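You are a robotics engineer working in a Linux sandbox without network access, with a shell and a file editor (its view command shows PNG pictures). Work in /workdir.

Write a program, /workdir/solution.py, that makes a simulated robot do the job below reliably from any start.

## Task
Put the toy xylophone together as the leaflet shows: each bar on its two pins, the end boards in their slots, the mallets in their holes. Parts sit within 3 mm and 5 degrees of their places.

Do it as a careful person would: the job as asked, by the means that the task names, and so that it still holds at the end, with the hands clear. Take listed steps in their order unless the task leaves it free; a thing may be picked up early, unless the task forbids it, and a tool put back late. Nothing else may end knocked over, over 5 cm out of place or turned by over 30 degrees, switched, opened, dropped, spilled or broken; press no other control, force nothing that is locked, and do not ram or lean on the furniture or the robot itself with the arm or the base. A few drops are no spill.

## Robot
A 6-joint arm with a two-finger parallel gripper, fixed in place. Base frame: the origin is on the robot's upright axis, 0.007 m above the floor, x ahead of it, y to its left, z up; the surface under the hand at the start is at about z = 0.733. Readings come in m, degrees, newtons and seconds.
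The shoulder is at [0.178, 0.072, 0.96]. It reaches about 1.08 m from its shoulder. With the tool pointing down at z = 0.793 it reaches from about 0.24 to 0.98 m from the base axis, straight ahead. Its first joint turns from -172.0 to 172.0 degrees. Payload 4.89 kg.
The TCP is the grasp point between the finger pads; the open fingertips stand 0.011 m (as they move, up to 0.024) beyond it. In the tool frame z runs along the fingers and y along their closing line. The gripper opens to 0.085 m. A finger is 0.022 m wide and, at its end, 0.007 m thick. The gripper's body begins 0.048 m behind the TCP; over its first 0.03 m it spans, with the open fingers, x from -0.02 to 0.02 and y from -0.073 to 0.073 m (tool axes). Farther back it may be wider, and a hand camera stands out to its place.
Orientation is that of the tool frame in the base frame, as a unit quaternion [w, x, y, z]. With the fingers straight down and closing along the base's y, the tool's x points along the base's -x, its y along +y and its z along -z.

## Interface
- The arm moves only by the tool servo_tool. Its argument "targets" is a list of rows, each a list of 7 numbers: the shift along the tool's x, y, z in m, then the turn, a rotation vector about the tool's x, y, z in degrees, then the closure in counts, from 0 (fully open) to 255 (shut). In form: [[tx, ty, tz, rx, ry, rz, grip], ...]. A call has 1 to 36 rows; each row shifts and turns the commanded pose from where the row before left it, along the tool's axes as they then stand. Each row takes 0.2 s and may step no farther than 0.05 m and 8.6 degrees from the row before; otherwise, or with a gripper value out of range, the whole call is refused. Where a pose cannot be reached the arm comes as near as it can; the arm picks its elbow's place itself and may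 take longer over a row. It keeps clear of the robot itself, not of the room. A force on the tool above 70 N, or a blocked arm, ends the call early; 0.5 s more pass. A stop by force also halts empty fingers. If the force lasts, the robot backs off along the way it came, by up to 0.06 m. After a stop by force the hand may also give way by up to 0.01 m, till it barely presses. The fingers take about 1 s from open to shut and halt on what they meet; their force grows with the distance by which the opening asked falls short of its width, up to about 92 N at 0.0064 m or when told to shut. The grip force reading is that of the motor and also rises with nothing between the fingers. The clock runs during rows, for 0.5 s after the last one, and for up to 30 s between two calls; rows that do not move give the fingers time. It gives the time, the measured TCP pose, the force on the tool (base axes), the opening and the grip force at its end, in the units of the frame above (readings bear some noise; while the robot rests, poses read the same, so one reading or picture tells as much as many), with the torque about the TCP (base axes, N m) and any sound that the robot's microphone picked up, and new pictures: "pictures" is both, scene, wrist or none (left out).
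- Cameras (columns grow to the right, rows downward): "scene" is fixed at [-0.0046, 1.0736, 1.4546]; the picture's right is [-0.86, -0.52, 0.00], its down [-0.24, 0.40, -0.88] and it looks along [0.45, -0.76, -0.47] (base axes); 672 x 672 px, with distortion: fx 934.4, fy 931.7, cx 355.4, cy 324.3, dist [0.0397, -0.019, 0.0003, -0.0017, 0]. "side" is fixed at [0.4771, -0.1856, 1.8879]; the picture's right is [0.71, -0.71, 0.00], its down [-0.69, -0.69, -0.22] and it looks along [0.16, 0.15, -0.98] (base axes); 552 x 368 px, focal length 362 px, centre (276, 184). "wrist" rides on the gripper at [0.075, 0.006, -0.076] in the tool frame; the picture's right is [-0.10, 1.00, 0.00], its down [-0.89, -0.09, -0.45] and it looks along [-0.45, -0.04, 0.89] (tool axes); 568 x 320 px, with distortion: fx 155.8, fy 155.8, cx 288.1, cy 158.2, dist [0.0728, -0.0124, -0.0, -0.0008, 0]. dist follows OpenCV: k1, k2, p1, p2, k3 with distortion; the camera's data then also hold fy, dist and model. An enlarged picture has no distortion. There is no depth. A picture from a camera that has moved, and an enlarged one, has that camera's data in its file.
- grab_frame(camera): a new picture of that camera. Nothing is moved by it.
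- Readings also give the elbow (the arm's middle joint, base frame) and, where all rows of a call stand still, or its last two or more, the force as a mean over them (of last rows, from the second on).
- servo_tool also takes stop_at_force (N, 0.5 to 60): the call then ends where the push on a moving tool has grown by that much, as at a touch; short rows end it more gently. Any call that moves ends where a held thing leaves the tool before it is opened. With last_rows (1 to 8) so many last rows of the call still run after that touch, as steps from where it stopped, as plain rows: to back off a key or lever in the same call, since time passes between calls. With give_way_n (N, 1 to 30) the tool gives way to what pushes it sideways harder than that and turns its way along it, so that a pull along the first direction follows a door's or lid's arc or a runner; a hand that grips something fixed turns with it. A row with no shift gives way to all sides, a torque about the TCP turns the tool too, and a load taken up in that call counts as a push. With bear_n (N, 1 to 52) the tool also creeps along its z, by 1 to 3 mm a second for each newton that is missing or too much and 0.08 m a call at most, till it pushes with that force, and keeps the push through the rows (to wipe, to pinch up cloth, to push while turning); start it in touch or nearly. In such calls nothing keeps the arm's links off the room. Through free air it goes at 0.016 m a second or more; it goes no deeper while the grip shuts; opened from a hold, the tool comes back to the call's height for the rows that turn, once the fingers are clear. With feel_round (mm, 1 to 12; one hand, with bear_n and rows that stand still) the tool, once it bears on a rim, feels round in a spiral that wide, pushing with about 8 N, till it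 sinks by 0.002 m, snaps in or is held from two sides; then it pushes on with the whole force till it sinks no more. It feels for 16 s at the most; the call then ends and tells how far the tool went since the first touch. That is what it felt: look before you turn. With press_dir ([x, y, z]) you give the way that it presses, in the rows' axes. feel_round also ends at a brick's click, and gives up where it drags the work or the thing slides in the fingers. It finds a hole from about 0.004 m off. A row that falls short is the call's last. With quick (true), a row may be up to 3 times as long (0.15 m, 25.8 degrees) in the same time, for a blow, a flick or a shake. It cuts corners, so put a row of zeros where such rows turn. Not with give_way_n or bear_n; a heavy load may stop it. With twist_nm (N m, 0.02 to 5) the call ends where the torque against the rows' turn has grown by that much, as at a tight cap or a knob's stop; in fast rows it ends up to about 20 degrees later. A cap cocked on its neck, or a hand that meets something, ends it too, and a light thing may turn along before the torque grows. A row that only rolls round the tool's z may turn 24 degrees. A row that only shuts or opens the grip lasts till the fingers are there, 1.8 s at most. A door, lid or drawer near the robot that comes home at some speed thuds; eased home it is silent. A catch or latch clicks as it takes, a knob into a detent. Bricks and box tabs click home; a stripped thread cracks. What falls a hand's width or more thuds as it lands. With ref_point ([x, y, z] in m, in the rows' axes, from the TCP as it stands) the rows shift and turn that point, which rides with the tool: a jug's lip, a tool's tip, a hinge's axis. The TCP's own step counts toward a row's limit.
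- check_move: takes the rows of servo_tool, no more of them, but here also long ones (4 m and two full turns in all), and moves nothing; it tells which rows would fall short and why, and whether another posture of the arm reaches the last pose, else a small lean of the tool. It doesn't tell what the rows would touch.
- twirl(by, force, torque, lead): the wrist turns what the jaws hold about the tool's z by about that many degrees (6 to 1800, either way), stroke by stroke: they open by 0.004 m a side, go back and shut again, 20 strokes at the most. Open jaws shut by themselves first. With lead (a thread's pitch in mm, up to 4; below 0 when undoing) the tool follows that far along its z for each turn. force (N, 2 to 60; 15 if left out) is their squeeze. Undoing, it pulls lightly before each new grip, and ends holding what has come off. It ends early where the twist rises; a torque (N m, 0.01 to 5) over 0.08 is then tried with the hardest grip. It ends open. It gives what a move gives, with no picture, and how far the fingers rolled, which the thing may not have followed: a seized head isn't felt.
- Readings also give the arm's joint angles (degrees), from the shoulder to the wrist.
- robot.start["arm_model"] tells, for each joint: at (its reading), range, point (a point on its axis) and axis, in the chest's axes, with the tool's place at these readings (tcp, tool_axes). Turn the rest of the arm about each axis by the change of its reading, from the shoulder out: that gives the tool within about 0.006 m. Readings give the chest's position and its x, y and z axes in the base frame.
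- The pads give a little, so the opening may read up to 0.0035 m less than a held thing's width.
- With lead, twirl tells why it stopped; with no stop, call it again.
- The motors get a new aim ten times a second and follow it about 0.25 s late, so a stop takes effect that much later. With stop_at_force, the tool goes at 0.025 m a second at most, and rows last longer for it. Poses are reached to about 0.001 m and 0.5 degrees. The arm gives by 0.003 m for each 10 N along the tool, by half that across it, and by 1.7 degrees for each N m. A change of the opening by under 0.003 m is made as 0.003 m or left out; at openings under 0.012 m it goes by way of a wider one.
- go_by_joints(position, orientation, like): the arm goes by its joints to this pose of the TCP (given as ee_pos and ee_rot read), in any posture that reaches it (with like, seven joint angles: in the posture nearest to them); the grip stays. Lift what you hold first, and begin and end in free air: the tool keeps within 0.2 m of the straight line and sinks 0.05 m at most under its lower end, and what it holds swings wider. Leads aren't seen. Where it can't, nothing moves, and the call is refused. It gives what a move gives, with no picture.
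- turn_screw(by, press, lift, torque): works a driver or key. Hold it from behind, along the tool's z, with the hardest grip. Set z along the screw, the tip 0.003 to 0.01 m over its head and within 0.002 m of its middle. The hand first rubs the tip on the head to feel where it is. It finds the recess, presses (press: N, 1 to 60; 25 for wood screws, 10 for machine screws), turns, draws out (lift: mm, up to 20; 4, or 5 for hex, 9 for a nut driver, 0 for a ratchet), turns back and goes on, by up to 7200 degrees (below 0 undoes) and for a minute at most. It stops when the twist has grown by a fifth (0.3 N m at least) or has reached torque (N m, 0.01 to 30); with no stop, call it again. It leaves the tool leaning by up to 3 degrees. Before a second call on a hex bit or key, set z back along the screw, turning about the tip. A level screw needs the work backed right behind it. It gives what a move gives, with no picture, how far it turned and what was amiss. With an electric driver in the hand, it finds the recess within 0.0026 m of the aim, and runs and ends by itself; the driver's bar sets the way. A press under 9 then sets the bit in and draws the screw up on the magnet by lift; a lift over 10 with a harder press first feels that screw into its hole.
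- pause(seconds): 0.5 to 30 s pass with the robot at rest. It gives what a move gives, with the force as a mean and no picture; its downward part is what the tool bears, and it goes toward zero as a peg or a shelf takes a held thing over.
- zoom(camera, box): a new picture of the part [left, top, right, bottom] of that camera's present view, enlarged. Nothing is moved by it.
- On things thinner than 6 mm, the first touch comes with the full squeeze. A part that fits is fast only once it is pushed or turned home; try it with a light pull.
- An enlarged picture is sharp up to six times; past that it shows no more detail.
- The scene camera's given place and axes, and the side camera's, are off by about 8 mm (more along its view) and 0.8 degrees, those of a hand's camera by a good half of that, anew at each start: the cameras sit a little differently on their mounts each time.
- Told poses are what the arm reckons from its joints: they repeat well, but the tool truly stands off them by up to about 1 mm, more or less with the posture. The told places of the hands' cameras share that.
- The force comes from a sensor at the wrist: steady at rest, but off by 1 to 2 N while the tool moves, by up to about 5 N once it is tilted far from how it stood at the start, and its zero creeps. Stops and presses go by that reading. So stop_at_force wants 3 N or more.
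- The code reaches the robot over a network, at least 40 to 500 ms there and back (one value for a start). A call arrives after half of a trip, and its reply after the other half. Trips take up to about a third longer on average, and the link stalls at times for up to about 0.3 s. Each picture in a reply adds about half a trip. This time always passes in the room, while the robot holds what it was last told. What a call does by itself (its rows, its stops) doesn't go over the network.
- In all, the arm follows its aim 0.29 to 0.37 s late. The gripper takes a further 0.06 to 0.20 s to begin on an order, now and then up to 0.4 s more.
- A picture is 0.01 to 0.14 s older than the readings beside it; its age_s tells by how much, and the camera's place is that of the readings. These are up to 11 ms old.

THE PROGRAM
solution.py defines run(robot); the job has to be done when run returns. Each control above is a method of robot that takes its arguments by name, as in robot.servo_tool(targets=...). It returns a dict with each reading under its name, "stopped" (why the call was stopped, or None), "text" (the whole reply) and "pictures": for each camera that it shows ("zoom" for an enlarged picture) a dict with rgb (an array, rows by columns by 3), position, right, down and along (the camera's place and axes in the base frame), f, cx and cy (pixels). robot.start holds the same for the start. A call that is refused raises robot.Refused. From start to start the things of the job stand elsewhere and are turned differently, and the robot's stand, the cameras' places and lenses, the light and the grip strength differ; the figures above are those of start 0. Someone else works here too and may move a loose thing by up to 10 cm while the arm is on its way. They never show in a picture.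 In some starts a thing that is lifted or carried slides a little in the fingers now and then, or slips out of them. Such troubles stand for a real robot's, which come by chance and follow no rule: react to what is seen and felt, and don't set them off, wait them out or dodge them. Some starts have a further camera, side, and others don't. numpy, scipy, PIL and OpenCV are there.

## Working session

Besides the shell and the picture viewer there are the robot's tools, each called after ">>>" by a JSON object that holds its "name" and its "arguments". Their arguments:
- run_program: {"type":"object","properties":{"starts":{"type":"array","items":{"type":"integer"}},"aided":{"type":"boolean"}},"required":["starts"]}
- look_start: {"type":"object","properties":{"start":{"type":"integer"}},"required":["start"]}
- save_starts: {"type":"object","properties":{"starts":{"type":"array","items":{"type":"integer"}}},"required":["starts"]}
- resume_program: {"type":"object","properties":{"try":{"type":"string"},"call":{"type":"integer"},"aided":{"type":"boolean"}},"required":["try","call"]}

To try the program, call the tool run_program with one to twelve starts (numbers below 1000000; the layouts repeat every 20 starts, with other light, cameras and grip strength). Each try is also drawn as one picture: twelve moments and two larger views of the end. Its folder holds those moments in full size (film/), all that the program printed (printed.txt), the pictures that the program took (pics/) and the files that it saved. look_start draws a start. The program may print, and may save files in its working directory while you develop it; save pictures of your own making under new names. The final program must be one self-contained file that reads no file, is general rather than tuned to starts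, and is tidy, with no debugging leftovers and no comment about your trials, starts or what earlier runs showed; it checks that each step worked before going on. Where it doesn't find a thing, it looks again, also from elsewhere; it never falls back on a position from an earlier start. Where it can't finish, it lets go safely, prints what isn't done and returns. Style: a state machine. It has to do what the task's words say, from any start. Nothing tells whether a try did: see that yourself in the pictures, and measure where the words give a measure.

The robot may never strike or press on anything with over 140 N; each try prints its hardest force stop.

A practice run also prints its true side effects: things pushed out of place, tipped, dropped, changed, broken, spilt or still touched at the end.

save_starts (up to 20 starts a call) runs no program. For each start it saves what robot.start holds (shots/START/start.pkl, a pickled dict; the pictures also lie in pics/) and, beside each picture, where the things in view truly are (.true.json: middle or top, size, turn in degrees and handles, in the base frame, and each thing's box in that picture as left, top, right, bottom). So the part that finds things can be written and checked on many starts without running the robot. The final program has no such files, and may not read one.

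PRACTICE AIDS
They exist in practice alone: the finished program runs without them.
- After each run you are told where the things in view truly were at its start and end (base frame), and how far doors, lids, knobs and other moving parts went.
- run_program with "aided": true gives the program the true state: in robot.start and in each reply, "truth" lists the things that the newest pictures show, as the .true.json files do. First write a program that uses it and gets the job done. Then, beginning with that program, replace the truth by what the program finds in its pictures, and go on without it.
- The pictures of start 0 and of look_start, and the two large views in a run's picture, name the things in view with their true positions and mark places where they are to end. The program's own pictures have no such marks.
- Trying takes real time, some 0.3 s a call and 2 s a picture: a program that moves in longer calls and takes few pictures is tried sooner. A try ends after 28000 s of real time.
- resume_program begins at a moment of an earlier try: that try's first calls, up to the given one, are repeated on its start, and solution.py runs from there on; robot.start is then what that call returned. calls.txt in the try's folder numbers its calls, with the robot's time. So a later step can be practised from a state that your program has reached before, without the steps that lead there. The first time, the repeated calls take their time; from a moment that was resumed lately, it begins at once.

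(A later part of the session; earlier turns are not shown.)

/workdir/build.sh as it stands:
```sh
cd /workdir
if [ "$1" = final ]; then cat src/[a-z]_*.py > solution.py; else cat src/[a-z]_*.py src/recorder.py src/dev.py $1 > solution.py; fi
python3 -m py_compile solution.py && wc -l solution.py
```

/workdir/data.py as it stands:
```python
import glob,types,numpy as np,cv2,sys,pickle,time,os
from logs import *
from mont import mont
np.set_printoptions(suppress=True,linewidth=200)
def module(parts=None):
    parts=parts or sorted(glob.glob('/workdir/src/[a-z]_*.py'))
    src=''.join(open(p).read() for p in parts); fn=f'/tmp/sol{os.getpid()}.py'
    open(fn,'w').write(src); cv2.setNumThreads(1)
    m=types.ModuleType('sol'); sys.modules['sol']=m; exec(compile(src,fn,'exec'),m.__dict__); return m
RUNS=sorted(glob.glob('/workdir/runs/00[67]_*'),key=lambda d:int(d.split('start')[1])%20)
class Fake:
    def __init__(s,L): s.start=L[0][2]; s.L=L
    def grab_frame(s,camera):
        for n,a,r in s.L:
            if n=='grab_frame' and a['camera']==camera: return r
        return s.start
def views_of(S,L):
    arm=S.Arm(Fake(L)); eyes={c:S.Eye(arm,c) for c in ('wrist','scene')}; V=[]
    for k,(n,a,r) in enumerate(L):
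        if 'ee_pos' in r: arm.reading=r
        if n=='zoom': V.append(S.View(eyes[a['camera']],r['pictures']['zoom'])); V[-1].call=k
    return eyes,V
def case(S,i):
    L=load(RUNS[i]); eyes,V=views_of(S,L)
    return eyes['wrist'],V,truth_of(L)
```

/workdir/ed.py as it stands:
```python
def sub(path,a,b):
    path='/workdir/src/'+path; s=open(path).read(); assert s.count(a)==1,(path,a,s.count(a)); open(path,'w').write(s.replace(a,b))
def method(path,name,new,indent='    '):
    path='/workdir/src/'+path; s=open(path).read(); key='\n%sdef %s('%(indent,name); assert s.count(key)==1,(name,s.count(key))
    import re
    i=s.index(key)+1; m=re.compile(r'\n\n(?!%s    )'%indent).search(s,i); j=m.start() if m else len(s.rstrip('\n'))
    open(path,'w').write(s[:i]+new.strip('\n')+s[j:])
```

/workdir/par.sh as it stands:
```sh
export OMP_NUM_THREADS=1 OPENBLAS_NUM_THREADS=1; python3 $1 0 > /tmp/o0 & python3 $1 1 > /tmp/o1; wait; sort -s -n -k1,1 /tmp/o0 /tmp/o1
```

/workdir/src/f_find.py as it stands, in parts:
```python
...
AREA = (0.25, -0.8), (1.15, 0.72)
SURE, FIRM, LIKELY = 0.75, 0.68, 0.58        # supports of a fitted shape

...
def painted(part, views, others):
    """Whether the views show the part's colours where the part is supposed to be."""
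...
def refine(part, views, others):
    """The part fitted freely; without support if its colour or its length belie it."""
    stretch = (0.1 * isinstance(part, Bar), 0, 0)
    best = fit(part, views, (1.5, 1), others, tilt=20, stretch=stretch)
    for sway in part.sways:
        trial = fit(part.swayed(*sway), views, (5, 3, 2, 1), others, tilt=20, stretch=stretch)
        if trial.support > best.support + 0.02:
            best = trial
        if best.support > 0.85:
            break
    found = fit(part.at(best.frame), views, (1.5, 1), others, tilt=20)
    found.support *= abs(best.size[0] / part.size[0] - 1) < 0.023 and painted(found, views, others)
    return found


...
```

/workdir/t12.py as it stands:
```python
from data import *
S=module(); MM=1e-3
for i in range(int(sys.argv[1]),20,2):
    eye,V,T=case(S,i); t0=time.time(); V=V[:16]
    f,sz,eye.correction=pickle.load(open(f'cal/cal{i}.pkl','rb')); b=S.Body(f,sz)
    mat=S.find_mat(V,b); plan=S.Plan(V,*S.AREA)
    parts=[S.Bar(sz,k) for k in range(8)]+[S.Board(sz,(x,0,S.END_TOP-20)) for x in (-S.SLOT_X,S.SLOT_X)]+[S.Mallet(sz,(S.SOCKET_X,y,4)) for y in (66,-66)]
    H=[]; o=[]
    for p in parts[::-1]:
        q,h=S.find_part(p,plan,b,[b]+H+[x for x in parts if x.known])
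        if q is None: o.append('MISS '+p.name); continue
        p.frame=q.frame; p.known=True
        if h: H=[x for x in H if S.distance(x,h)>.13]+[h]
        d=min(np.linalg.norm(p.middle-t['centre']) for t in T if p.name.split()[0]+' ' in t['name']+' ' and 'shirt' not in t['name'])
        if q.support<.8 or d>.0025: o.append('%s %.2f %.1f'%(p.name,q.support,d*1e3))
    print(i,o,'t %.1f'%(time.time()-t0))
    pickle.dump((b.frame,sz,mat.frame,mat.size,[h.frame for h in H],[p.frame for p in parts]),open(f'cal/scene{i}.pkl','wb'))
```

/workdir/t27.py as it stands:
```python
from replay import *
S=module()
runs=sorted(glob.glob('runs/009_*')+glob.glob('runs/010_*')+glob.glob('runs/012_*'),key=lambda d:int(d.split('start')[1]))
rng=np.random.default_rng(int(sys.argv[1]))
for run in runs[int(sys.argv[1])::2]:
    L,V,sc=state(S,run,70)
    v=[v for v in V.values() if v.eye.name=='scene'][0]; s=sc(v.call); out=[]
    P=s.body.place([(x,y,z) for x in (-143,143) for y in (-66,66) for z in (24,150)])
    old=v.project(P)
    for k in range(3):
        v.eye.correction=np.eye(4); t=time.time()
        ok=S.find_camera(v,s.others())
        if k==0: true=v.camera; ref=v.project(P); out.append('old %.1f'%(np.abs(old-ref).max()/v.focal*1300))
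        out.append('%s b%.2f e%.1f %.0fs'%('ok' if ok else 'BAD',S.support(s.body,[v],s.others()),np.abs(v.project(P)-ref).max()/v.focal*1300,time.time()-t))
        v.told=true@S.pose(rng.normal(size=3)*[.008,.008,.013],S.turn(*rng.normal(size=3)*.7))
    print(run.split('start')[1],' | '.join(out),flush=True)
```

```bash
cd /workdir && cat > /tmp/e.py <<'EOF'
from ed import *
sub('f_find.py','''SURE, FIRM, LIKELY = 0.75, 0.68, 0.58        # supports of a fitted shape''','''CERTAIN, SURE, FIRM, LIKELY = 0.85, 0.75, 0.68, 0.58        # supports of a fitted shape''')
sub('f_find.py','''        if best.support > 0.85:''','''        if best.support > CERTAIN:''')
sub('f_find.py','''    found.support *= abs(best.size[0] / part.size[0] - 1) < 0.023 and painted(found, views, others)
''','''    found.support *= abs(best.size[0] / part.size[0] - 1) < 0.023
    found.support *= found.support > CERTAIN or painted(found, views, others)
''')
EOF
PYTHONPATH=. python3 /tmp/e.py && bash build.sh && (timeout 550 bash par.sh t27.py)
```

```text
1611 solution.py
0 old 0.3 | ok b0.91 e0.0 7s | ok b0.91 e0.1 8s | ok b0.91 e0.1 7s
1 old 0.3 | ok b0.97 e0.0 7s | ok b0.97 e0.0 7s | ok b0.97 e0.1 8s
2 old 0.4 | ok b0.96 e0.0 7s | ok b0.96 e0.0 7s | ok b0.96 e0.1 7s
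3 old 0.0 | ok b0.98 e0.0 8s | ok b0.98 e0.0 7s | ok b0.97 e0.0 8s
4 old 0.7 | ok b0.95 e0.0 7s | ok b0.95 e0.1 8s | ok b0.95 e0.1 7s
5 old 0.1 | ok b0.98 e0.0 7s | ok b0.98 e0.1 7s | ok b0.98 e0.0 7s
6 old 0.1 | ok b0.85 e0.0 8s | ok b0.86 e0.0 9s | ok b0.86 e0.0 8s
7 old 0.3 | ok b0.98 e0.0 6s | ok b0.97 e0.1 6s | ok b0.98 e0.1 6s
8 old 0.9 | ok b0.97 e0.0 6s | ok b0.97 e0.1 6s | ok b0.97 e0.1 6s
9 old 0.4 | ok b0.81 e0.0 8s | ok b0.80 e0.1 8s | ok b0.80 e0.1 7s
10 old 0.4 | ok b0.99 e0.0 8s | ok b0.99 e0.0 7s | ok b0.99 e0.1 8s
11 old 0.1 | ok b0.91 e0.0 7s | ok b0.91 e0.0 7s | ok b0.91 e0.0 7s
12 old 1.8 | ok b0.92 e0.0 6s | ok b0.92 e0.0 6s | ok b0.92 e0.4 6s
13 old 1.4 | ok b0.96 e0.0 6s | ok b0.97 e0.4 6s | ok b0.97 e0.4 6s
14 old 0.3 | ok b0.96 e0.0 7s | ok b0.96 e0.0 7s | ok b0.96 e0.1 8s
15 old 0.2 | ok b0.91 e0.0 6s | ok b0.91 e0.1 6s | ok b0.91 e0.0 6s
16 old 0.1 | ok b0.98 e0.0 8s | ok b0.98 e0.0 8s | ok b0.98 e0.0 9s
17 old 0.9 | ok b0.99 e0.0 6s | ok b0.99 e0.1 6s | ok b0.99 e0.0 6s
18 old 5.8 | ok b0.95 e0.0 7s | ok b0.94 e0.1 7s | ok b0.94 e0.1 8s
19 old 0.0 | ok b0.93 e0.0 9s | ok b0.93 e0.0 9s | ok b0.93 e0.0 8s
```

```bash
cd /workdir && (timeout 570 bash par.sh t12.py)
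```

```text
0 [] t 24.7
1 ['pink bar 0.79 0.9'] t 24.0
2 ['red bar 0.75 2.1'] t 24.1
3 [] t 23.6
4 [] t 23.2
5 [] t 24.9
6 ['mallet 0.79 0.9'] t 26.6
7 ['mallet 0.79 1.7', 'mallet 0.79 1.9'] t 23.7
8 [] t 24.1
9 [] t 22.1
10 [] t 23.3
11 ['mallet 0.79 1.6', 'mallet 0.75 0.6'] t 122.1
12 ['pink bar 0.79 1.1'] t 23.7
13 [] t 23.1
14 [] t 24.4
15 [] t 24.9
16 [] t 27.0
17 [] t 23.8
18 [] t 25.0
19 [] t 25.0
```

>>> {"name": "run_program", "arguments": {"starts": [18,9,112,202,203,204,205,206,207,208,211,214], "aided": true}}

```text
start 18: the program ran to its end; ended at 1001 s after 423 calls; force stops 0; side effects: none; picture: runs/015_start18/film.png
truly, at the start (base frame, m): xylophone body middle [0.656, 0.11, 0.796], turned -85.0 degrees; red xylophone bar middle [0.654, -0.148, 0.756], turned -82.0 degrees; orange xylophone bar middle [0.601, 0.448, 0.756], turned 113.0 degrees; yellow xylophone bar middle [0.652, 0.322, 0.756], turned -102.0 degrees; green xylophone bar middle [0.606, -0.297, 0.756], turned -128.0 degrees; teal xylophone bar middle [0.641, 0.551, 0.746], turned 90.0 degrees; blue xylophone bar middle [0.544, -0.048, 0.746], turned -169.0 degrees; purple xylophone bar middle [0.573, 0.375, 0.756], turned 111.0 degrees; pink xylophone bar middle [0.732, -0.289, 0.755], turned -150.0 degrees; gold end board middle [0.723, 0.42, 0.808], turned 116.0 degrees; toy mallet middle [0.756, 0.352, 0.827], turned -120.0 degrees; gold end board middle [0.811, -0.161, 0.808], turned -76.0 degrees; toy mallet middle [0.793, -0.087, 0.827], turned 76.0 degrees
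truly, at the end (base frame, m): xylophone body middle [0.656, 0.11, 0.796], turned -85.0 degrees; red xylophone bar middle [0.646, 0.224, 0.825], turned -84.0 degrees; orange xylophone bar middle [0.649, 0.19, 0.825], turned 95.0 degrees; yellow xylophone bar middle [0.651, 0.159, 0.825], turned -84.0 degrees; green xylophone bar middle [0.654, 0.127, 0.825], turned -84.0 degrees; teal xylophone bar middle [0.658, 0.093, 0.825], turned 95.0 degrees; blue xylophone bar middle [0.66, 0.062, 0.825], turned -85.0 degrees; purple xylophone bar middle [0.664, 0.03, 0.825], turned 95.0 degrees; pink xylophone bar middle [0.667, -0.002, 0.825], turned -84.0 degrees; gold end board middle [0.641, 0.264, 0.857], turned 96.0 degrees; toy mallet middle [0.738, 0.004, 0.828], turned -149.0 degrees; gold end board middle [0.671, -0.044, 0.857], turned -84.0 degrees; toy mallet middle [0.596, -0.01, 0.828], turned 70.0 degrees; grey felt board middle [0.69, 0.113, 0.745], turned -85.0 degrees; holding block middle [0.737, 0.39, 0.763], turned -64.0 degrees
The xylophone is complete.

start 9: the program ran to its end; ended at 850 s after 407 calls; force stops 0; side effects: none; picture: runs/015_start9/film.png
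truly, at the start (base frame, m): xylophone body middle [0.759, 0.005, 0.8], turned -72.0 degrees; red xylophone bar middle [1.03, 0.005, 0.749], turned -177.0 degrees; orange xylophone bar middle [1.016, 0.227, 0.749], turned 179.0 degrees; yellow xylophone bar middle [0.736, 0.209, 0.76], turned -86.0 degrees; green xylophone bar middle [0.873, -0.411, 0.759], turned 10.0 degrees; teal xylophone bar middle [0.638, 0.336, 0.76], turned -158.0 degrees; blue xylophone bar middle [0.733, -0.225, 0.76], turned 128.0 degrees; purple xylophone bar middle [0.725, -0.327, 0.76], turned -19.0 degrees; pink xylophone bar middle [0.905, 0.111, 0.76], turned 16.0 degrees; gold end board middle [0.855, 0.294, 0.812], turned 102.0 degrees; toy mallet middle [0.87, 0.22, 0.83], turned -151.0 degrees; gold end board middle [0.91, -0.303, 0.812], turned -79.0 degrees; toy mallet middle [0.896, -0.229, 0.83], turned -180.0 degrees
truly, at the end (base frame, m): xylophone body middle [0.759, 0.005, 0.8], turned -72.0 degrees; red xylophone bar middle [0.725, 0.113, 0.829], turned -73.0 degrees; orange xylophone bar middle [0.735, 0.082, 0.829], turned 108.0 degrees; yellow xylophone bar middle [0.745, 0.052, 0.829], turned -72.0 degrees; green xylophone bar middle [0.753, 0.021, 0.829], turned 108.0 degrees; teal xylophone bar middle [0.764, -0.01, 0.829], turned 108.0 degrees; blue xylophone bar middle [0.774, -0.042, 0.829], turned 108.0 degrees; purple xylophone bar middle [0.784, -0.073, 0.829], turned 107.0 degrees; pink xylophone bar middle [0.794, -0.104, 0.829], turned -73.0 degrees; gold end board middle [0.713, 0.152, 0.86], turned 107.0 degrees; toy mallet middle [0.861, -0.082, 0.831], turned 178.0 degrees; gold end board middle [0.807, -0.142, 0.86], turned -73.0 degrees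; toy mallet middle [0.725, -0.124, 0.831], turned 172.0 degrees; grey felt board middle [0.787, -0.006, 0.748], turned -85.0 degrees; holding block middle [0.861, 0.262, 0.767], turned -78.0 degrees
The xylophone is complete.

start 112: the program ran to its end; ended at 991 s after 415 calls; force stops 0; side effects: none; picture: runs/015_start112/film.png
truly, at the start (base frame, m): xylophone body middle [0.575, 0.023, 0.788], turned -90.0 degrees; red xylophone bar middle [0.47, -0.277, 0.751], turned 108.0 degrees; orange xylophone bar middle [0.572, 0.241, 0.751], turned 81.0 degrees; yellow xylophone bar middle [0.57, 0.337, 0.751], turned 79.0 degrees; green xylophone bar middle [0.469, -0.436, 0.741], turned -101.0 degrees; teal xylophone bar middle [0.608, 0.425, 0.751], turned -89.0 degrees; blue xylophone bar middle [0.57, -0.326, 0.751], turned 160.0 degrees; purple xylophone bar middle [0.573, -0.186, 0.751], turned -61.0 degrees; pink xylophone bar middle [0.611, 0.3, 0.751], turned -102.0 degrees; gold end board middle [0.719, 0.285, 0.799], turned -95.0 degrees; toy mallet middle [0.725, 0.355, 0.816], turned -126.0 degrees; gold end board middle [0.677, -0.293, 0.799], turned -96.0 degrees; toy mallet middle [0.684, -0.223, 0.816], turned 49.0 degrees; grey felt board middle [0.628, 0.024, 0.739], turned -94.0 degrees; holding block middle [0.68, -0.263, 0.757], turned 84.0 degrees
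truly, at the end (base frame, m): xylophone body middle [0.575, 0.023, 0.788], turned -90.0 degrees; red xylophone bar middle [0.575, 0.128, 0.815], turned 90.0 degrees; orange xylophone bar middle [0.575, 0.098, 0.815], turned 90.0 degrees; yellow xylophone bar middle [0.575, 0.067, 0.815], turned 90.0 degrees; green xylophone bar middle [0.575, 0.037, 0.815], turned -90.0 degrees; teal xylophone bar middle [0.575, 0.007, 0.815], turned -90.0 degrees; blue xylophone bar middle [0.574, -0.022, 0.815], turned -90.0 degrees; purple xylophone bar middle [0.574, -0.052, 0.815], turned -90.0 degrees; pink xylophone bar middle [0.575, -0.082, 0.815], turned -92.0 degrees; gold end board middle [0.575, 0.165, 0.844], turned -90.0 degrees; toy mallet middle [0.641, -0.083, 0.817], turned -163.0 degrees; gold end board middle [0.575, -0.12, 0.844], turned -90.0 degrees; toy mallet middle [0.508, -0.081, 0.817], turned 50.0 degrees; grey felt board middle [0.628, 0.024, 0.739], turned -94.0 degrees; holding block middle [0.722, 0.315, 0.757], turned 85.0 degrees
The xylophone is complete.

start 202: the program ran to its end; ended at 859 s after 389 calls; force stops 0; side effects: none; picture: runs/015_start202/film.png
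truly, at the start (base frame, m): xylophone body middle [0.565, 0.045, 0.796], turned -82.0 degrees; red xylophone bar middle [0.731, 0.026, 0.759], turned -66.0 degrees; orange xylophone bar middle [0.461, 0.27, 0.759], turned -82.0 degrees; yellow xylophone bar middle [0.66, 0.418, 0.759], turned 127.0 degrees; green xylophone bar middle [0.658, -0.338, 0.759], turned 102.0 degrees; teal xylophone bar middle [0.562, 0.418, 0.759], turned 138.0 degrees; blue xylophone bar middle [0.515, -0.21, 0.759], turned 141.0 degrees; purple xylophone bar middle [0.725, 0.192, 0.759], turned 150.0 degrees; pink xylophone bar middle [0.529, -0.333, 0.759], turned 20.0 degrees; gold end board middle [0.655, 0.248, 0.807], turned -94.0 degrees; toy mallet middle [0.659, 0.319, 0.824], turned 165.0 degrees; gold end board middle [0.706, -0.202, 0.807], turned 79.0 degrees; toy mallet middle [0.692, -0.272, 0.824], turned -65.0 degrees; holding block middle [0.657, 0.279, 0.765], turned 86.0 degrees; grey felt board middle [0.613, 0.026, 0.747], turned -84.0 degrees
truly, at the end (base frame, m): xylophone body middle [0.565, 0.045, 0.796], turned -82.0 degrees; red xylophone bar middle [0.55, 0.149, 0.823], turned -82.0 degrees; orange xylophone bar middle [0.554, 0.119, 0.823], turned -82.0 degrees; yellow xylophone bar middle [0.558, 0.089, 0.823], turned 98.0 degrees; green xylophone bar middle [0.562, 0.06, 0.823], turned 99.0 degrees; teal xylophone bar middle [0.566, 0.03, 0.823], turned 98.0 degrees; blue xylophone bar middle [0.571, 0.0, 0.823], turned 97.0 degrees; purple xylophone bar middle [0.575, -0.03, 0.823], turned 99.0 degrees; pink xylophone bar middle [0.58, -0.06, 0.823], turned 97.0 degrees; gold end board middle [0.544, 0.188, 0.853], turned -82.0 degrees;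 toy mallet middle [0.646, -0.051, 0.825], turned 116.0 degrees; gold end board middle [0.585, -0.099, 0.853], turned 98.0 degrees; toy mallet middle [0.513, -0.07, 0.825], turned -69.0 degrees; grey felt board middle [0.613, 0.026, 0.747], turned -84.0 degrees; holding block middle [0.657, 0.279, 0.765], turned 86.0 degrees
The xylophone is complete.

start 203: the program ran to its end; ended at 892 s after 428 calls; force stops 0; side effects: none; picture: runs/015_start203/film.png
truly, at the start (base frame, m): xylophone body middle [0.64, 0.062, 0.786], turned -92.0 degrees; red xylophone bar middle [0.702, -0.383, 0.739], turned 96.0 degrees; orange xylophone bar middle [0.6, 0.454, 0.749], turned -21.0 degrees; yellow xylophone bar middle [0.594, 0.316, 0.749], turned -170.0 degrees; green xylophone bar middle [0.573, -0.218, 0.749], turned 166.0 degrees; teal xylophone bar middle [0.854, 0.07, 0.739], turned -173.0 degrees; blue xylophone bar middle [0.755, 0.182, 0.749], turned -6.0 degrees; purple xylophone bar middle [0.651, -0.128, 0.749], turned 111.0 degrees; pink xylophone bar middle [0.94, 0.011, 0.739], turned 51.0 degrees; gold end board middle [0.728, 0.342, 0.797], turned 125.0 degrees; toy mallet middle [0.768, 0.285, 0.814], turned 8.0 degrees; gold end board middle [0.776, -0.235, 0.797], turned -91.0 degrees; toy mallet middle [0.778, -0.166, 0.814], turned 18.0 degrees; grey felt board middle [0.682, 0.07, 0.738], turned -89.0 degrees; holding block middle [0.745, 0.317, 0.756], turned -55.0 degrees
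truly, at the end (base frame, m): xylophone body middle [0.64, 0.062, 0.786], turned -92.0 degrees; red xylophone bar middle [0.645, 0.167, 0.813], turned 87.0 degrees; orange xylophone bar middle [0.643, 0.137, 0.813], turned -93.0 degrees; yellow xylophone bar middle [0.642, 0.107, 0.813], turned 89.0 degrees; green xylophone bar middle [0.64, 0.077, 0.813], turned -91.0 degrees; teal xylophone bar middle [0.64, 0.048, 0.813], turned -92.0 degrees; blue xylophone bar middle [0.638, 0.017, 0.813], turned -91.0 degrees; purple xylophone bar middle [0.638, -0.013, 0.813], turned 88.0 degrees; pink xylophone bar middle [0.636, -0.044, 0.813], turned 88.0 degrees; gold end board middle [0.645, 0.204, 0.842], turned 88.0 degrees; toy mallet middle [0.57, -0.041, 0.815], turned -32.0 degrees; gold end board middle [0.635, -0.08, 0.842], turned -92.0 degrees; toy mallet middle [0.703, -0.046, 0.815], turned 9.0 degrees; grey felt board middle [0.682, 0.07, 0.738], turned -89.0 degrees; holding block middle [0.745, 0.317, 0.756], turned -55.0 degrees
The xylophone is complete.

start 204: the program ran to its end; ended at 1156 s after 569 calls; force stops 0; side effects: none; picture: runs/015_start204/film.png
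truly, at the start (base frame, m): xylophone body middle [0.745, 0.053, 0.799], turned -89.0 degrees; red xylophone bar middle [0.9, -0.025, 0.76], turned 6.0 degrees; orange xylophone bar middle [0.657, 0.284, 0.76], turned 73.0 degrees; yellow xylophone bar middle [0.825, -0.289, 0.76], turned -103.0 degrees; green xylophone bar middle [0.73, 0.397, 0.76], turned 9.0 degrees; teal xylophone bar middle [0.964, 0.185, 0.75], turned -166.0 degrees; blue xylophone bar middle [0.71, -0.161, 0.76], turned -125.0 degrees; purple xylophone bar middle [0.832, 0.45, 0.76], turned -99.0 degrees; pink xylophone bar middle [0.83, -0.352, 0.757], turned -65.0 degrees; gold end board middle [0.829, 0.318, 0.811], turned -90.0 degrees; toy mallet middle [0.829, 0.393, 0.829], turned 61.0 degrees; gold end board middle [0.878, -0.159, 0.811], turned 85.0 degrees; toy mallet middle [0.871, -0.234, 0.829], turned -13.0 degrees; grey felt board middle [0.773, 0.073, 0.748], turned -88.0 degrees; holding block middle [0.829, 0.35, 0.767], turned 90.0 degrees
truly, at the end (base frame, m): xylophone body middle [0.745, 0.053, 0.799], turned -89.0 degrees; red xylophone bar middle [0.744, 0.166, 0.828], turned 91.0 degrees; orange xylophone bar middle [0.744, 0.133, 0.828], turned 91.0 degrees; yellow xylophone bar middle [0.745, 0.101, 0.828], turned -89.0 degrees; green xylophone bar middle [0.745, 0.068, 0.828], turned -88.0 degrees; teal xylophone bar middle [0.745, 0.037, 0.828], turned -89.0 degrees; blue xylophone bar middle [0.746, 0.005, 0.828], turned -88.0 degrees; purple xylophone bar middle [0.746, -0.028, 0.828], turned -89.0 degrees; pink xylophone bar middle [0.748, -0.06, 0.828], turned -88.0 degrees; gold end board middle [0.743, 0.206, 0.859], turned -88.0 degrees; toy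 mallet middle [0.678, -0.06, 0.83], turned 31.0 degrees; gold end board middle [0.748, -0.1, 0.859], turned 91.0 degrees; toy mallet middle [0.819, -0.058, 0.83], turned -12.0 degrees; grey felt board middle [0.773, 0.073, 0.748], turned -88.0 degrees; holding block middle [0.829, 0.35, 0.767], turned 90.0 degrees
The blue bar is not in the fingers.
The blue bar is not in the fingers.
The xylophone is complete.

start 205: the program ran to its end; ended at 925 s after 419 calls; force stops 0; side effects: none; picture: runs/015_start205/film.png
truly, at the start (base frame, m): xylophone body middle [0.695, 0.014, 0.799], turned -99.0 degrees; red xylophone bar middle [0.704, 0.214, 0.764], turned 94.0 degrees; orange xylophone bar middle [0.63, 0.394, 0.764], turned 44.0 degrees; yellow xylophone bar middle [0.616, -0.346, 0.764], turned -19.0 degrees; green xylophone bar middle [0.673, -0.226, 0.764], turned -108.0 degrees; teal xylophone bar middle [0.815, 0.484, 0.754], turned 101.0 degrees; blue xylophone bar middle [0.71, 0.266, 0.764], turned 83.0 degrees; purple xylophone bar middle [0.705, -0.159, 0.764], turned 88.0 degrees; pink xylophone bar middle [0.965, -0.028, 0.754], turned 169.0 degrees; gold end board middle [0.831, 0.236, 0.809], turned -65.0 degrees; toy mallet middle [0.803, 0.295, 0.825], turned 25.0 degrees; gold end board middle [0.808, -0.238, 0.809], turned -90.0 degrees; toy mallet middle [0.808, -0.173, 0.825], turned 58.0 degrees; grey felt board middle [0.742, 0.032, 0.754], turned -92.0 degrees; holding block middle [0.819, 0.261, 0.77], turned 115.0 degrees
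truly, at the end (base frame, m): xylophone body middle [0.695, 0.014, 0.799], turned -99.0 degrees; red xylophone bar middle [0.71, 0.11, 0.824], turned 80.0 degrees; orange xylophone bar middle [0.707, 0.083, 0.824], turned 81.0 degrees; yellow xylophone bar middle [0.702, 0.056, 0.824], turned 81.0 degrees; green xylophone bar middle [0.697, 0.028, 0.824], turned -101.0 degrees; teal xylophone bar middle [0.693, 0.0, 0.824], turned 81.0 degrees; blue xylophone bar middle [0.689, -0.027, 0.824], turned 81.0 degrees; purple xylophone bar middle [0.685, -0.055, 0.824], turned 80.0 degrees; pink xylophone bar middle [0.679, -0.082, 0.824], turned 81.0 degrees; gold end board middle [0.716, 0.145, 0.851], turned -99.0 degrees; toy mallet middle [0.619, -0.071, 0.825], turned -21.0 degrees; gold end board middle [0.674, -0.116, 0.851], turned -99.0 degrees; toy mallet middle [0.74, -0.092, 0.826], turned 46.0 degrees; grey felt board middle [0.742, 0.032, 0.754], turned -92.0 degrees; holding block middle [0.819, 0.261, 0.77], turned 115.0 degrees
The xylophone is complete.

start 206: the program ran to its end; ended at 858 s after 435 calls; force stops 0; side effects: none; picture: runs/015_start206/film.png
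truly, at the start (base frame, m): xylophone body middle [0.629, -0.104, 0.804], turned -86.0 degrees; red xylophone bar middle [0.6, -0.516, 0.765], turned 164.0 degrees; orange xylophone bar middle [0.567, 0.101, 0.765], turned -66.0 degrees; yellow xylophone bar middle [0.568, 0.184, 0.765], turned -54.0 degrees; green xylophone bar middle [0.62, -0.313, 0.765], turned -79.0 degrees; teal xylophone bar middle [0.934, 0.077, 0.755], turned 141.0 degrees; blue xylophone bar middle [0.743, -0.481, 0.765], turned -90.0 degrees; purple xylophone bar middle [0.692, 0.266, 0.765], turned -111.0 degrees; pink xylophone bar middle [0.549, -0.438, 0.764], turned -96.0 degrees; gold end board middle [0.713, 0.113, 0.816], turned -76.0 degrees; toy mallet middle [0.696, 0.186, 0.834], turned 175.0 degrees; gold end board middle [0.763, -0.397, 0.816], turned -72.0 degrees; toy mallet middle [0.74, -0.326, 0.834], turned 70.0 degrees
truly, at the end (base frame, m): xylophone body middle [0.629, -0.104, 0.804], turned -86.0 degrees; red xylophone bar middle [0.621, 0.008, 0.833], turned -86.0 degrees; orange xylophone bar middle [0.623, -0.024, 0.833], turned -85.0 degrees; yellow xylophone bar middle [0.626, -0.056, 0.833], turned -87.0 degrees; green xylophone bar middle [0.627, -0.088, 0.833], turned -87.0 degrees; teal xylophone bar middle [0.63, -0.12, 0.833], turned 95.0 degrees; blue xylophone bar middle [0.633, -0.151, 0.833], turned -86.0 degrees; purple xylophone bar middle [0.635, -0.184, 0.833], turned -84.0 degrees; pink xylophone bar middle [0.637, -0.216, 0.833], turned -87.0 degrees; gold end board middle [0.617, 0.048, 0.864], turned -86.0 degrees; toy mallet middle [0.567, -0.22, 0.835], turned 112.0 degrees; gold end board middle [0.64, -0.256, 0.864], turned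 -86.0 degrees; toy mallet middle [0.708, -0.21, 0.835], turned 66.0 degrees; grey felt board middle [0.655, -0.115, 0.754], turned -84.0 degrees; holding block middle [0.706, 0.145, 0.772], turned 104.0 degrees
The xylophone is complete.

start 207: the program ran to its end; ended at 987 s after 431 calls; force stops 0; side effects: none; picture: runs/015_start207/film.png
truly, at the start (base frame, m): xylophone body middle [0.765, -0.021, 0.802], turned -87.0 degrees; red xylophone bar middle [0.971, -0.151, 0.762], turned -59.0 degrees; orange xylophone bar middle [0.989, 0.075, 0.756], turned -175.0 degrees; yellow xylophone bar middle [0.633, 0.141, 0.765], turned -87.0 degrees; green xylophone bar middle [0.837, -0.424, 0.766], turned 111.0 degrees; teal xylophone bar middle [0.696, 0.354, 0.766], turned -29.0 degrees; blue xylophone bar middle [0.688, -0.264, 0.766], turned 115.0 degrees; purple xylophone bar middle [0.658, 0.235, 0.766], turned 175.0 degrees; pink xylophone bar middle [0.726, -0.399, 0.766], turned 126.0 degrees; gold end board middle [0.844, 0.246, 0.812], turned -90.0 degrees; toy mallet middle [0.844, 0.313, 0.828], turned -26.0 degrees; gold end board middle [0.877, -0.33, 0.812], turned -90.0 degrees; toy mallet middle [0.877, -0.263, 0.828], turned -55.0 degrees
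truly, at the end (base frame, m): xylophone body middle [0.765, -0.021, 0.802], turned -87.0 degrees; red xylophone bar middle [0.759, 0.08, 0.827], turned 93.0 degrees; orange xylophone bar middle [0.761, 0.051, 0.827], turned -86.0 degrees; yellow xylophone bar middle [0.762, 0.022, 0.827], turned -85.0 degrees; green xylophone bar middle [0.764, -0.006, 0.827], turned 93.0 degrees; teal xylophone bar middle [0.766, -0.035, 0.827], turned -86.0 degrees; blue xylophone bar middle [0.768, -0.064, 0.827], turned 94.0 degrees; purple xylophone bar middle [0.769, -0.092, 0.827], turned 93.0 degrees; pink xylophone bar middle [0.77, -0.122, 0.827], turned 93.0 degrees; gold end board middle [0.756, 0.116, 0.855], turned -87.0 degrees; toy mallet middle [0.834, -0.116, 0.829], turned -85.0 degrees; gold end board middle [0.773, -0.157, 0.855], turned -87.0 degrees; toy mallet middle [0.707, -0.124, 0.829], turned -67.0 degrees; grey felt board middle [0.786, -0.028, 0.755], turned -86.0 degrees; holding block middle [0.844, 0.275, 0.773], turned 90.0 degrees
The xylophone is complete.

start 208: the program ran to its end; ended at 933 s after 437 calls; force stops 0; side effects: none; picture: runs/015_start208/film.png
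truly, at the start (base frame, m): xylophone body middle [0.72, 0.015, 0.795], turned -82.0 degrees; red xylophone bar middle [0.93, -0.104, 0.754], turned -37.0 degrees; orange xylophone bar middle [0.692, 0.326, 0.759], turned -44.0 degrees; yellow xylophone bar middle [0.758, 0.22, 0.759], turned 34.0 degrees; green xylophone bar middle [0.679, -0.473, 0.749], turned -82.0 degrees; teal xylophone bar middle [0.814, 0.38, 0.759], turned 15.0 degrees; blue xylophone bar middle [0.682, -0.196, 0.759], turned 89.0 degrees; purple xylophone bar middle [0.665, -0.299, 0.759], turned -13.0 degrees; pink xylophone bar middle [0.863, 0.061, 0.759], turned -144.0 degrees; gold end board middle [0.835, 0.277, 0.805], turned 96.0 degrees; toy mallet middle [0.842, 0.21, 0.822], turned -143.0 degrees; gold end board middle [0.859, -0.25, 0.805], turned -75.0 degrees; toy mallet middle [0.842, -0.185, 0.822], turned 159.0 degrees; grey felt board middle [0.757, 0.01, 0.748], turned -89.0 degrees; holding block middle [0.852, -0.222, 0.765], turned 105.0 degrees
truly, at the end (base frame, m): xylophone body middle [0.72, 0.015, 0.795], turned -82.0 degrees; red xylophone bar middle [0.705, 0.115, 0.821], turned 98.0 degrees; orange xylophone bar middle [0.71, 0.087, 0.821], turned -82.0 degrees; yellow xylophone bar middle [0.714, 0.058, 0.821], turned 99.0 degrees; green xylophone bar middle [0.717, 0.03, 0.821], turned -82.0 degrees; teal xylophone bar middle [0.722, 0.002, 0.821], turned 98.0 degrees; blue xylophone bar middle [0.726, -0.027, 0.821], turned 97.0 degrees; purple xylophone bar middle [0.731, -0.056, 0.821], turned 97.0 degrees; pink xylophone bar middle [0.734, -0.084, 0.821], turned -82.0 degrees; gold end board middle [0.7, 0.152, 0.849], turned 98.0 degrees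; toy mallet middle [0.797, -0.075, 0.823], turned -175.0 degrees; gold end board middle [0.739, -0.121, 0.849], turned -82.0 degrees; toy mallet middle [0.671, -0.093, 0.823], turned 149.0 degrees; grey felt board middle [0.757, 0.01, 0.748], turned -89.0 degrees; holding block middle [0.838, 0.248, 0.765], turned -84.0 degrees
The xylophone is complete.

start 211: the program ran to its end; ended at 875 s after 387 calls; force stops 0; side effects: none; picture: runs/015_start211/film.png
truly, at the start (base frame, m): xylophone body middle [0.662, 0.025, 0.802], turned -94.0 degrees; red xylophone bar middle [0.723, -0.423, 0.755], turned 92.0 degrees; orange xylophone bar middle [0.549, 0.409, 0.766], turned -77.0 degrees; yellow xylophone bar middle [0.713, 0.416, 0.766], turned -42.0 degrees; green xylophone bar middle [0.591, -0.372, 0.763], turned 176.0 degrees; teal xylophone bar middle [0.638, 0.247, 0.766], turned 113.0 degrees; blue xylophone bar middle [0.672, -0.162, 0.766], turned -94.0 degrees; purple xylophone bar middle [0.581, 0.318, 0.766], turned -174.0 degrees; pink xylophone bar middle [0.558, -0.269, 0.766], turned -108.0 degrees; gold end board middle [0.763, 0.264, 0.812], turned -91.0 degrees; toy mallet middle [0.764, 0.332, 0.829], turned -172.0 degrees; gold end board middle [0.793, -0.231, 0.812], turned -97.0 degrees; toy mallet middle [0.801, -0.163, 0.829], turned -132.0 degrees; grey felt board middle [0.685, 0.039, 0.754], turned -88.0 degrees; holding block middle [0.763, 0.293, 0.772], turned 89.0 degrees
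truly, at the end (base frame, m): xylophone body middle [0.662, 0.025, 0.802], turned -94.0 degrees; red xylophone bar middle [0.67, 0.128, 0.828], turned 86.0 degrees; orange xylophone bar middle [0.667, 0.098, 0.828], turned -93.0 degrees; yellow xylophone bar middle [0.666, 0.069, 0.828], turned -94.0 degrees; green xylophone bar middle [0.663, 0.04, 0.828], turned -95.0 degrees; teal xylophone bar middle [0.662, 0.01, 0.828], turned 85.0 degrees; blue xylophone bar middle [0.659, -0.018, 0.828], turned -94.0 degrees; purple xylophone bar middle [0.658, -0.048, 0.828], turned 86.0 degrees; pink xylophone bar middle [0.655, -0.076, 0.828], turned -94.0 degrees; gold end board middle [0.672, 0.164, 0.856], turned -94.0 degrees; toy mallet middle [0.591, -0.072, 0.83], turned 152.0 degrees; gold end board middle [0.652, -0.114, 0.856], turned -94.0 degrees; toy mallet middle [0.72, -0.081, 0.83], turned -141.0 degrees; grey felt board middle [0.685, 0.039, 0.754], turned -88.0 degrees; holding block middle [0.763, 0.293, 0.772], turned 89.0 degrees
The xylophone is complete.

start 214: the program ran to its end; ended at 855 s after 415 calls; force stops 0; side effects: none; picture: runs/015_start214/film.png
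truly, at the start (base frame, m): xylophone body middle [0.664, -0.159, 0.783], turned -93.0 degrees; red xylophone bar middle [0.562, -0.607, 0.737], turned 87.0 degrees; orange xylophone bar middle [0.543, 0.273, 0.737], turned -65.0 degrees; yellow xylophone bar middle [0.629, 0.059, 0.748], turned -141.0 degrees; green xylophone bar middle [0.549, -0.491, 0.748], turned 133.0 degrees; teal xylophone bar middle [0.808, 0.187, 0.748], turned -85.0 degrees; blue xylophone bar middle [0.591, -0.342, 0.748], turned -96.0 degrees; purple xylophone bar middle [0.805, -0.072, 0.748], turned -4.0 degrees; pink xylophone bar middle [0.758, -0.52, 0.748], turned 76.0 degrees; gold end board middle [0.779, 0.05, 0.794], turned -79.0 degrees; toy mallet middle [0.766, 0.116, 0.81], turned -177.0 degrees; gold end board middle [0.743, -0.441, 0.794], turned -121.0 degrees; toy mallet middle [0.778, -0.383, 0.81], turned 55.0 degrees; holding block middle [0.773, 0.078, 0.754], turned 101.0 degrees; yellow t-shirt middle [0.7, 0.408, 0.763], its own corners (two of the hem, then the upper outer ends) [[0.7, 0.328, 0.733], [0.696, 0.401, 0.733], [0.801, 0.451, 0.732], [0.62, 0.357, 0.732]], the middle of its top edge [0.727, 0.49, 0.736], 21% lying open
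truly, at the end (base frame, m): xylophone body middle [0.664, -0.159, 0.783], turned -93.0 degrees; red xylophone bar middle [0.671, -0.058, 0.809], turned 87.0 degrees; orange xylophone bar middle [0.668, -0.087, 0.809], turned -93.0 degrees; yellow xylophone bar middle [0.667, -0.117, 0.809], turned -93.0 degrees; green xylophone bar middle [0.665, -0.144, 0.809], turned 87.0 degrees; teal xylophone bar middle [0.663, -0.173, 0.809], turned -93.0 degrees; blue xylophone bar middle [0.663, -0.201, 0.809], turned -93.0 degrees; purple xylophone bar middle [0.66, -0.231, 0.809], turned 86.0 degrees; pink xylophone bar middle [0.658, -0.26, 0.809], turned 86.0 degrees; gold end board middle [0.673, -0.022, 0.837], turned -93.0 degrees; toy mallet middle [0.595, -0.255, 0.811], turned 133.0 degrees; gold end board middle [0.656, -0.295, 0.837], turned -93.0 degrees; toy mallet middle [0.722, -0.263, 0.811], turned 55.0 degrees; grey felt board middle [0.697, -0.161, 0.737], turned -93.0 degrees; holding block middle [0.773, 0.078, 0.754], turned 101.0 degrees
The xylophone is complete.
```

```bash
cd /workdir && python3 an.py '015_*' 400; ls runs/015_start204 runs/015_start204/film
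```

```text
015_start9  406 t=847 real=1119
   red bar call 61  | hold [1. 2. 0.] 12deg [1.0, 1.0]
   orange bar call 88  | hold [ 2. -1. -0.] 8deg [0.97, 1.0]
   yellow bar call 116  | hold [ 0. -1. -0.] 4deg [0.97, 1.0]; track yellow  s0.73 m0.5/0.5
   teal bar call 178  | hold [ 2. -2. -1.] 4deg [1.0, 0.94]
   end board call 318 INSP,GRA,LIF,CAR,INSE,INSE,INSP | touch5@25
   mallet call 401 REV |   review ['0.94', '0.83', '0.77', '0.69', '0.83', '0.95', '0.88', '0.98', '0.83', '0.90', '0.87', '0.87']
015_start18  422 t=997 real=1294
   orange bar call 87  | hold [-1.  0. -4.] 0deg [1.0, 1.0]
   end board call 291  | hold [ 1.  0. -6.] 0deg [1.0, 1.0]
   mallet call 369 INSP,GRA,LIF,CAR,INSE,INSP,GRA,STR,INSP | track mallet  s0.96 m11.7/5.3
015_start112  414 t=988 real=1217
   mallet call 364 INSP,GRA,LIF,CAR,INSE,INSP,GRA,STR,INSP | track mallet  s0.98 m12.7/6.1; track mallet  s0.99 m2.1/0.6
015_start202  388 t=857 real=1108
015_start203  427 t=890 real=1123
   teal bar call 168 INSP,GRA,INSP,SEA,INSP,GRA,LIF,CAR,INSE,INSP | track teal F s0.36 m227.8/81.0; find teal bar 1.00 [864.6  14.4 738.8] tilt 4
015_start204  568 t=1153 real=1371
   teal bar call 169 INSP,GRA,INSP,SEA,INSP,GRA,LIF,CAR,INSE,INSP | track teal F s0.11 m275.2/77.3; find teal bar 1.00 [953.4 116.  749.5] tilt 2
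   blue bar call 221 INSP,GRA,LIF,CAR,INSE,SEA,INSP,GRA,LIF,CAR,INSE,SEA,INSP,GRA,LIF,CAR,INSE,INSP | SEND False stopped in row 5: the held thing left the tool; the commanded pose is now the; find blue bar 0.94 [ 712.6 -164.7  761. ] tilt 5; SEND False stopped in row 6: the held thing left the tool; the commanded pose is now the; find blue bar 0.99 [ 718.2 -172.2  760.1] tilt 1; hold [-0. -0. -3.] 4deg [0.97, 1.0]
   purple bar call 334  | hold [-1. -0. -3.] 3deg [0.98, 1.0]
   end board call 387  | hold [ 0.  0. -6.] 0deg [0.98, 1.0]
   end board call 415  | hold [ 0. -0. -9.] 0deg [0.99, 0.99]
   mallet call 442 INSP,GRA,LIF,CAR,INSE,INSP,GRA,STR,INSP,GRA,STR,INSP,GRA,STR,INSP | track mallet  s0.85 m12.3/5.4; track mallet  s0.94 m11.6/5.3; track mallet  s0.93 m3.7/1.7
   mallet call 523 INSP,GRA,LIF,CAR,INSE,SEA,CAR,INSE,INSP | hold [ 2. -4. -1.] 2deg [0.97, 0.99]; bodyF 0.0 s0.65; bodyF 0.0 s0.50; bodyF 0.0 s0.13; bodyF 0.0 s0.42
   mallet call 563 REV | bodyF 0.0 s0.32;   review ['0.81', '0.89', '0.92', '0.86', '0.80', '0.90', '0.94', '0.83', '0.73', '0.58', '0.83', '0.85']
015_start205  418 t=922 real=1160
   mallet call 345 INSP,GRA,LIF,CAR,INSE,INSP,GRA,STR,INSP | track mallet  s0.97 m2.9/1.5; track mallet  s0.97 m2.3/1.2
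015_start206  434 t=856 real=1139
   orange bar call 88  | hold [ 0.  1. -1.] 4deg [0.99, 1.0]
   purple bar call 244  | hold [ 0. -1. -7.] 6deg [1.0, 1.0]
   mallet call 355 INSP,GRA,LIF,CAR,INSE,INSP,GRA,STR,INSP | track mallet  s0.91 m12.7/5.7
015_start207  430 t=984 real=1169
   mallet call 339 INSP,GRA,LIF,CAR,INSE,INSP,GRA,STR,INSP | track mallet  s0.97 m11.7/5.9
   mallet call 381 INSP,GRA,LIF,CAR,INSE,INSP,GRA,STR,INSP | track mallet  s0.97 m10.4/5.1
015_start208  436 t=930 real=1146
   mallet call 369 INSP,GRA,LIF,CAR,INSE,INSP,GRA,STR,INSP,GRA,STR,INSP | track mallet  s0.99 m7.5/3.6; track mallet  s0.98 m14.6/7.1
015_start211  386 t=872 real=1158
   blue bar call 195  | hold [ 0. -0. -4.] 4deg [1.0, 1.0]
   end board call 271  | hold [ 1.  0. -3.] 1deg [0.96, 1.0]
015_start214  414 t=852 real=1132
   pink bar call 266  | track pink  s0.99 m2.1/0.2
   end board call 296 INSP,GRA,LIF,CAR,INSE,INSE,INSE,INSP | touch5@22; touch5@22
runs/015_start204:
calls.txt
dev.txt
film
film.png
log.pkl
pics
printed.txt
snap.pkl
solution.py

runs/015_start204/film:
00_0s.png
01_26s.png
02_63s.png
03_149s.png
04_193s.png
05_273s.png
06_353s.png
07_493s.png
08_613s.png
09_768s.png
10_1051s.png
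11_1156s.png
```

View /workdir/runs/015_start204/film.png

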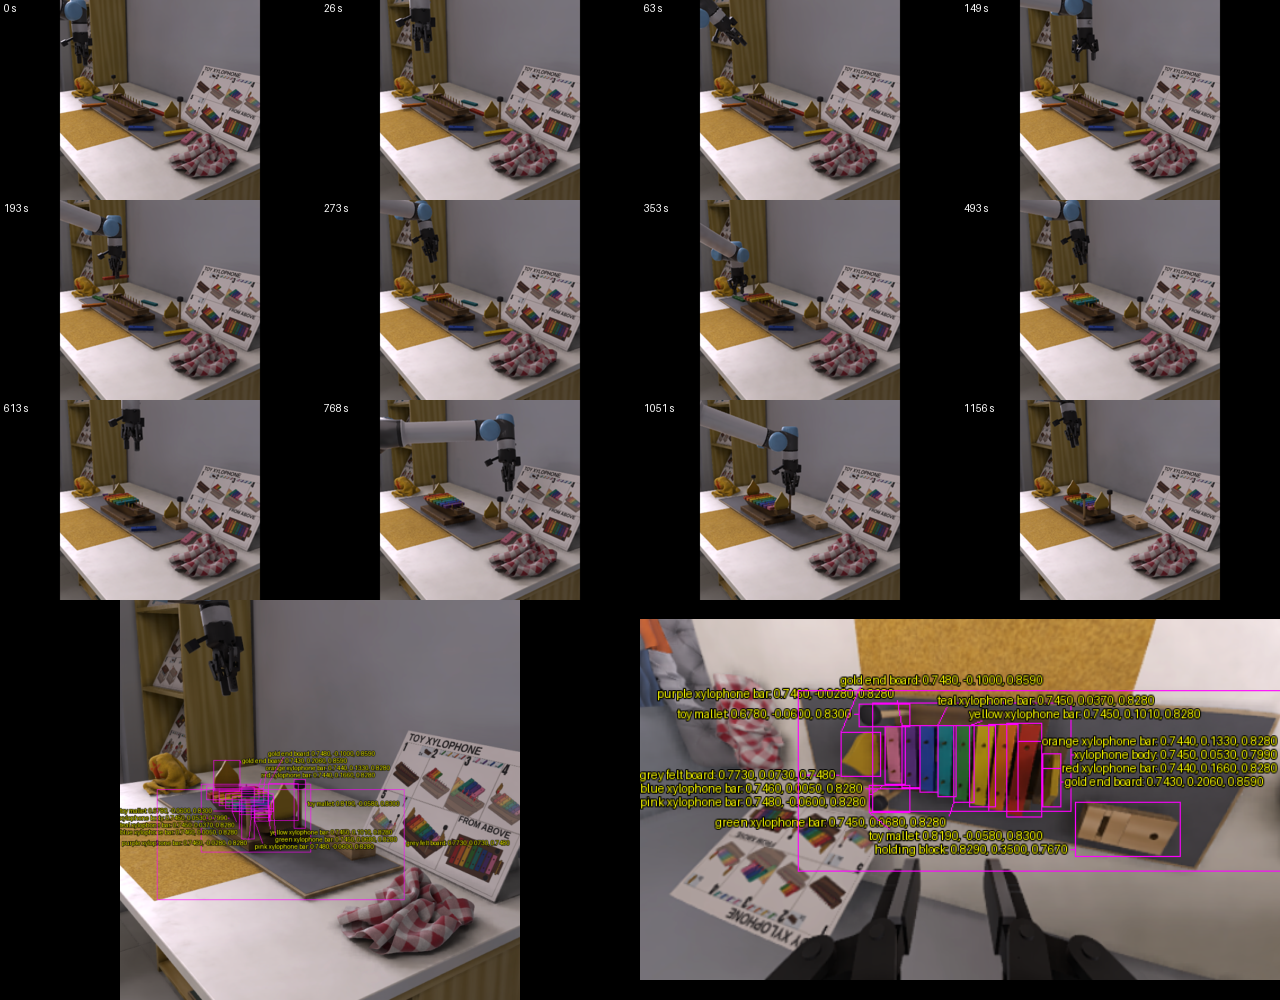

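```bash
cd /workdir && grep -n -E "body|==" runs/015_start204/dev.txt | tail -60 | cut -c1-130; for d in runs/015_*; do echo $d $(grep body $d/dev.txt | sed 's/.*sup 0\.//' | tr '\n' ' '); done
```

```text
199:  body True [ 0.1 -0.   0. ] [0. 0. 0.] sup 0.94
201:== CHOOSE pink bar call 387 t=818 real=1045
202:== INSPECT end board call 387 t=818 real=1045
204:== GRASP end board call 391 t=827 real=1053
207:== LIFT end board call 397 t=841 real=1064
208:== CARRY end board call 398 t=843 real=1067
210:== INSERT end board call 400 t=851 real=1075
212:  body True [0.4 0.2 0. ] [ 0.  0. -0.] sup 0.96
216:== INSPECT end board call 410 t=867 real=1094
217:  body True [-0. -0.  0.] [ 0.  0. -0.] sup 0.94
219:== CHOOSE end board call 415 t=874 real=1102
220:== INSPECT end board call 415 t=874 real=1102
222:== GRASP end board call 419 t=882 real=1109
225:== LIFT end board call 426 t=897 real=1120
226:== CARRY end board call 427 t=899 real=1123
228:== INSERT end board call 429 t=907 real=1131
230:  body True [-0.5 -0.1  0. ] [0. 0. 0.] sup 0.89
234:== INSPECT end board call 437 t=921 real=1149
235:  body True [ 0.2 -0.1  0. ] [0.  0.  0.1] sup 0.89
237:== CHOOSE end board call 442 t=927 real=1156
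238:== INSPECT mallet call 442 t=927 real=1156
240:== GRASP mallet call 446 t=935 real=1162
243:== LIFT mallet call 457 t=953 real=1174
244:== CARRY mallet call 458 t=955 real=1177
246:== INSERT mallet call 460 t=963 real=1183
248:  body True [ 0. -0.  0.] [0. 0. 0.] sup 0.94
252:== INSPECT mallet call 466 t=976 real=1196
253:  body True [ 0.  -0.1  0. ] [0. 0. 0.] sup 0.85
255:== GRASP mallet call 471 t=983 real=1203
258:== STRAIGHTEN mallet call 477 t=995 real=1212
261:== INSPECT mallet call 481 t=1003 real=1220
262:  body True [0.2 0.  0. ] [ 0.  0. -0.] sup 0.88
264:== GRASP mallet call 486 t=1009 real=1227
267:== STRAIGHTEN mallet call 492 t=1020 real=1235
270:== INSPECT mallet call 498 t=1031 real=1244
271:  body True [ 0.1 -0.1  0. ] [0. 0. 0.] sup 0.88
273:== GRASP mallet call 503 t=1037 real=1251
276:== STRAIGHTEN mallet call 512 t=1053 real=1261
279:== INSPECT mallet call 518 t=1063 real=1272
280:  body True [0.5 0.2 0. ] [0. 0. 0.] sup 0.87
282:== CHOOSE mallet call 523 t=1069 real=1278
283:== INSPECT mallet call 523 t=1069 real=1278
285:== GRASP mallet call 527 t=1077 real=1285
288:== LIFT mallet call 534 t=1090 real=1294
289:== CARRY mallet call 535 t=1093 real=1298
291:== INSERT mallet call 537 t=1102 real=1307
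293:  body False [0. 0. 0.] [ 0.  0. -0.] sup 0.65
294:== SEARCH mallet call 539 t=1102 real=1309
295:  body False [0. 0. 0.] [ 0.  0. -0.] sup 0.50
296:  body False [0. 0. 0.] [ 0.  0. -0.] sup 0.13
297:== CARRY mallet call 548 t=1113 real=1325
299:== INSERT mallet call 550 t=1124 real=1337
301:  body True [-0.7 -0.1  0. ] [0.  0.  0.4] sup 0.65
305:== INSPECT mallet call 558 t=1140 real=1357
306:  body False [0. 0. 0.] [ 0.  0. -0.] sup 0.42
308:== CHOOSE mallet call 563 t=1146 real=1364
309:== REVIEW mallet call 563 t=1146 real=1364
310:  body False [0. 0. 0.] [ 0.  0. -0.] sup 0.32
312:== CHOOSE mallet call 568 t=1153 real=1371
313:== FINISH mallet call 568 t=1153 real=1371
runs/015_start112 95 97 97 98 97 98 95 97 99 98 96 98 98 95 97 96 95 95 94 90 92 93 93 90 88 93 87
runs/015_start18 93 96 97 93 98 94 96 98 98 96 98 97 97 94 98 97 98 96 91 89 94 97 95 92 89 95 87
runs/015_start202 92 94 96 96 98 94 96 98 98 98 98 97 96 96 97 97 97 95 95 91 93 94 93 92 94 88
runs/015_start203 92 97 97 96 96 97 96 97 97 90 96 96 96 96 98 99 99 98 97 93 91 93 98 97 90 95 88
runs/015_start204 93 91 94 92 93 93 95 90 97 88 97 96 92 91 94 96 97 96 98 94 96 94 89 89 94 85 88 88 87 65 50 13 65 42 32
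runs/015_start205 92 98 98 97 99 97 94 98 98 98 98 98 98 98 99 98 98 96 98 96 96 95 92 93 93 96 85
runs/015_start206 92 95 97 94 97 98 98 97 97 96 97 97 97 93 97 97 97 97 92 90 91 95 94 94 91 92 79
runs/015_start207 93 96 98 98 97 97 97 97 97 98 96 96 96 98 97 99 98 98 96 95 93 91 92 92 92 91 94 82
runs/015_start208 96 96 98 99 98 98 98 99 97 98 98 99 98 97 98 99 98 96 93 98 95 98 96 92 98 96 98 81
runs/015_start211 91 95 98 97 95 97 94 98 96 98 94 97 98 97 96 98 98 97 94 92 93 92 90 90 92 88
runs/015_start214 88 95 97 96 94 94 92 90 92 89 93 84 87 84 92 78 89 88 91 89 92 75 88 94 91 88 87 76
runs/015_start9 84 94 86 95 90 95 81 92 92 95 91 95 89 96 92 95 93 94 85 95 94 88 95 92 89 89 79
```

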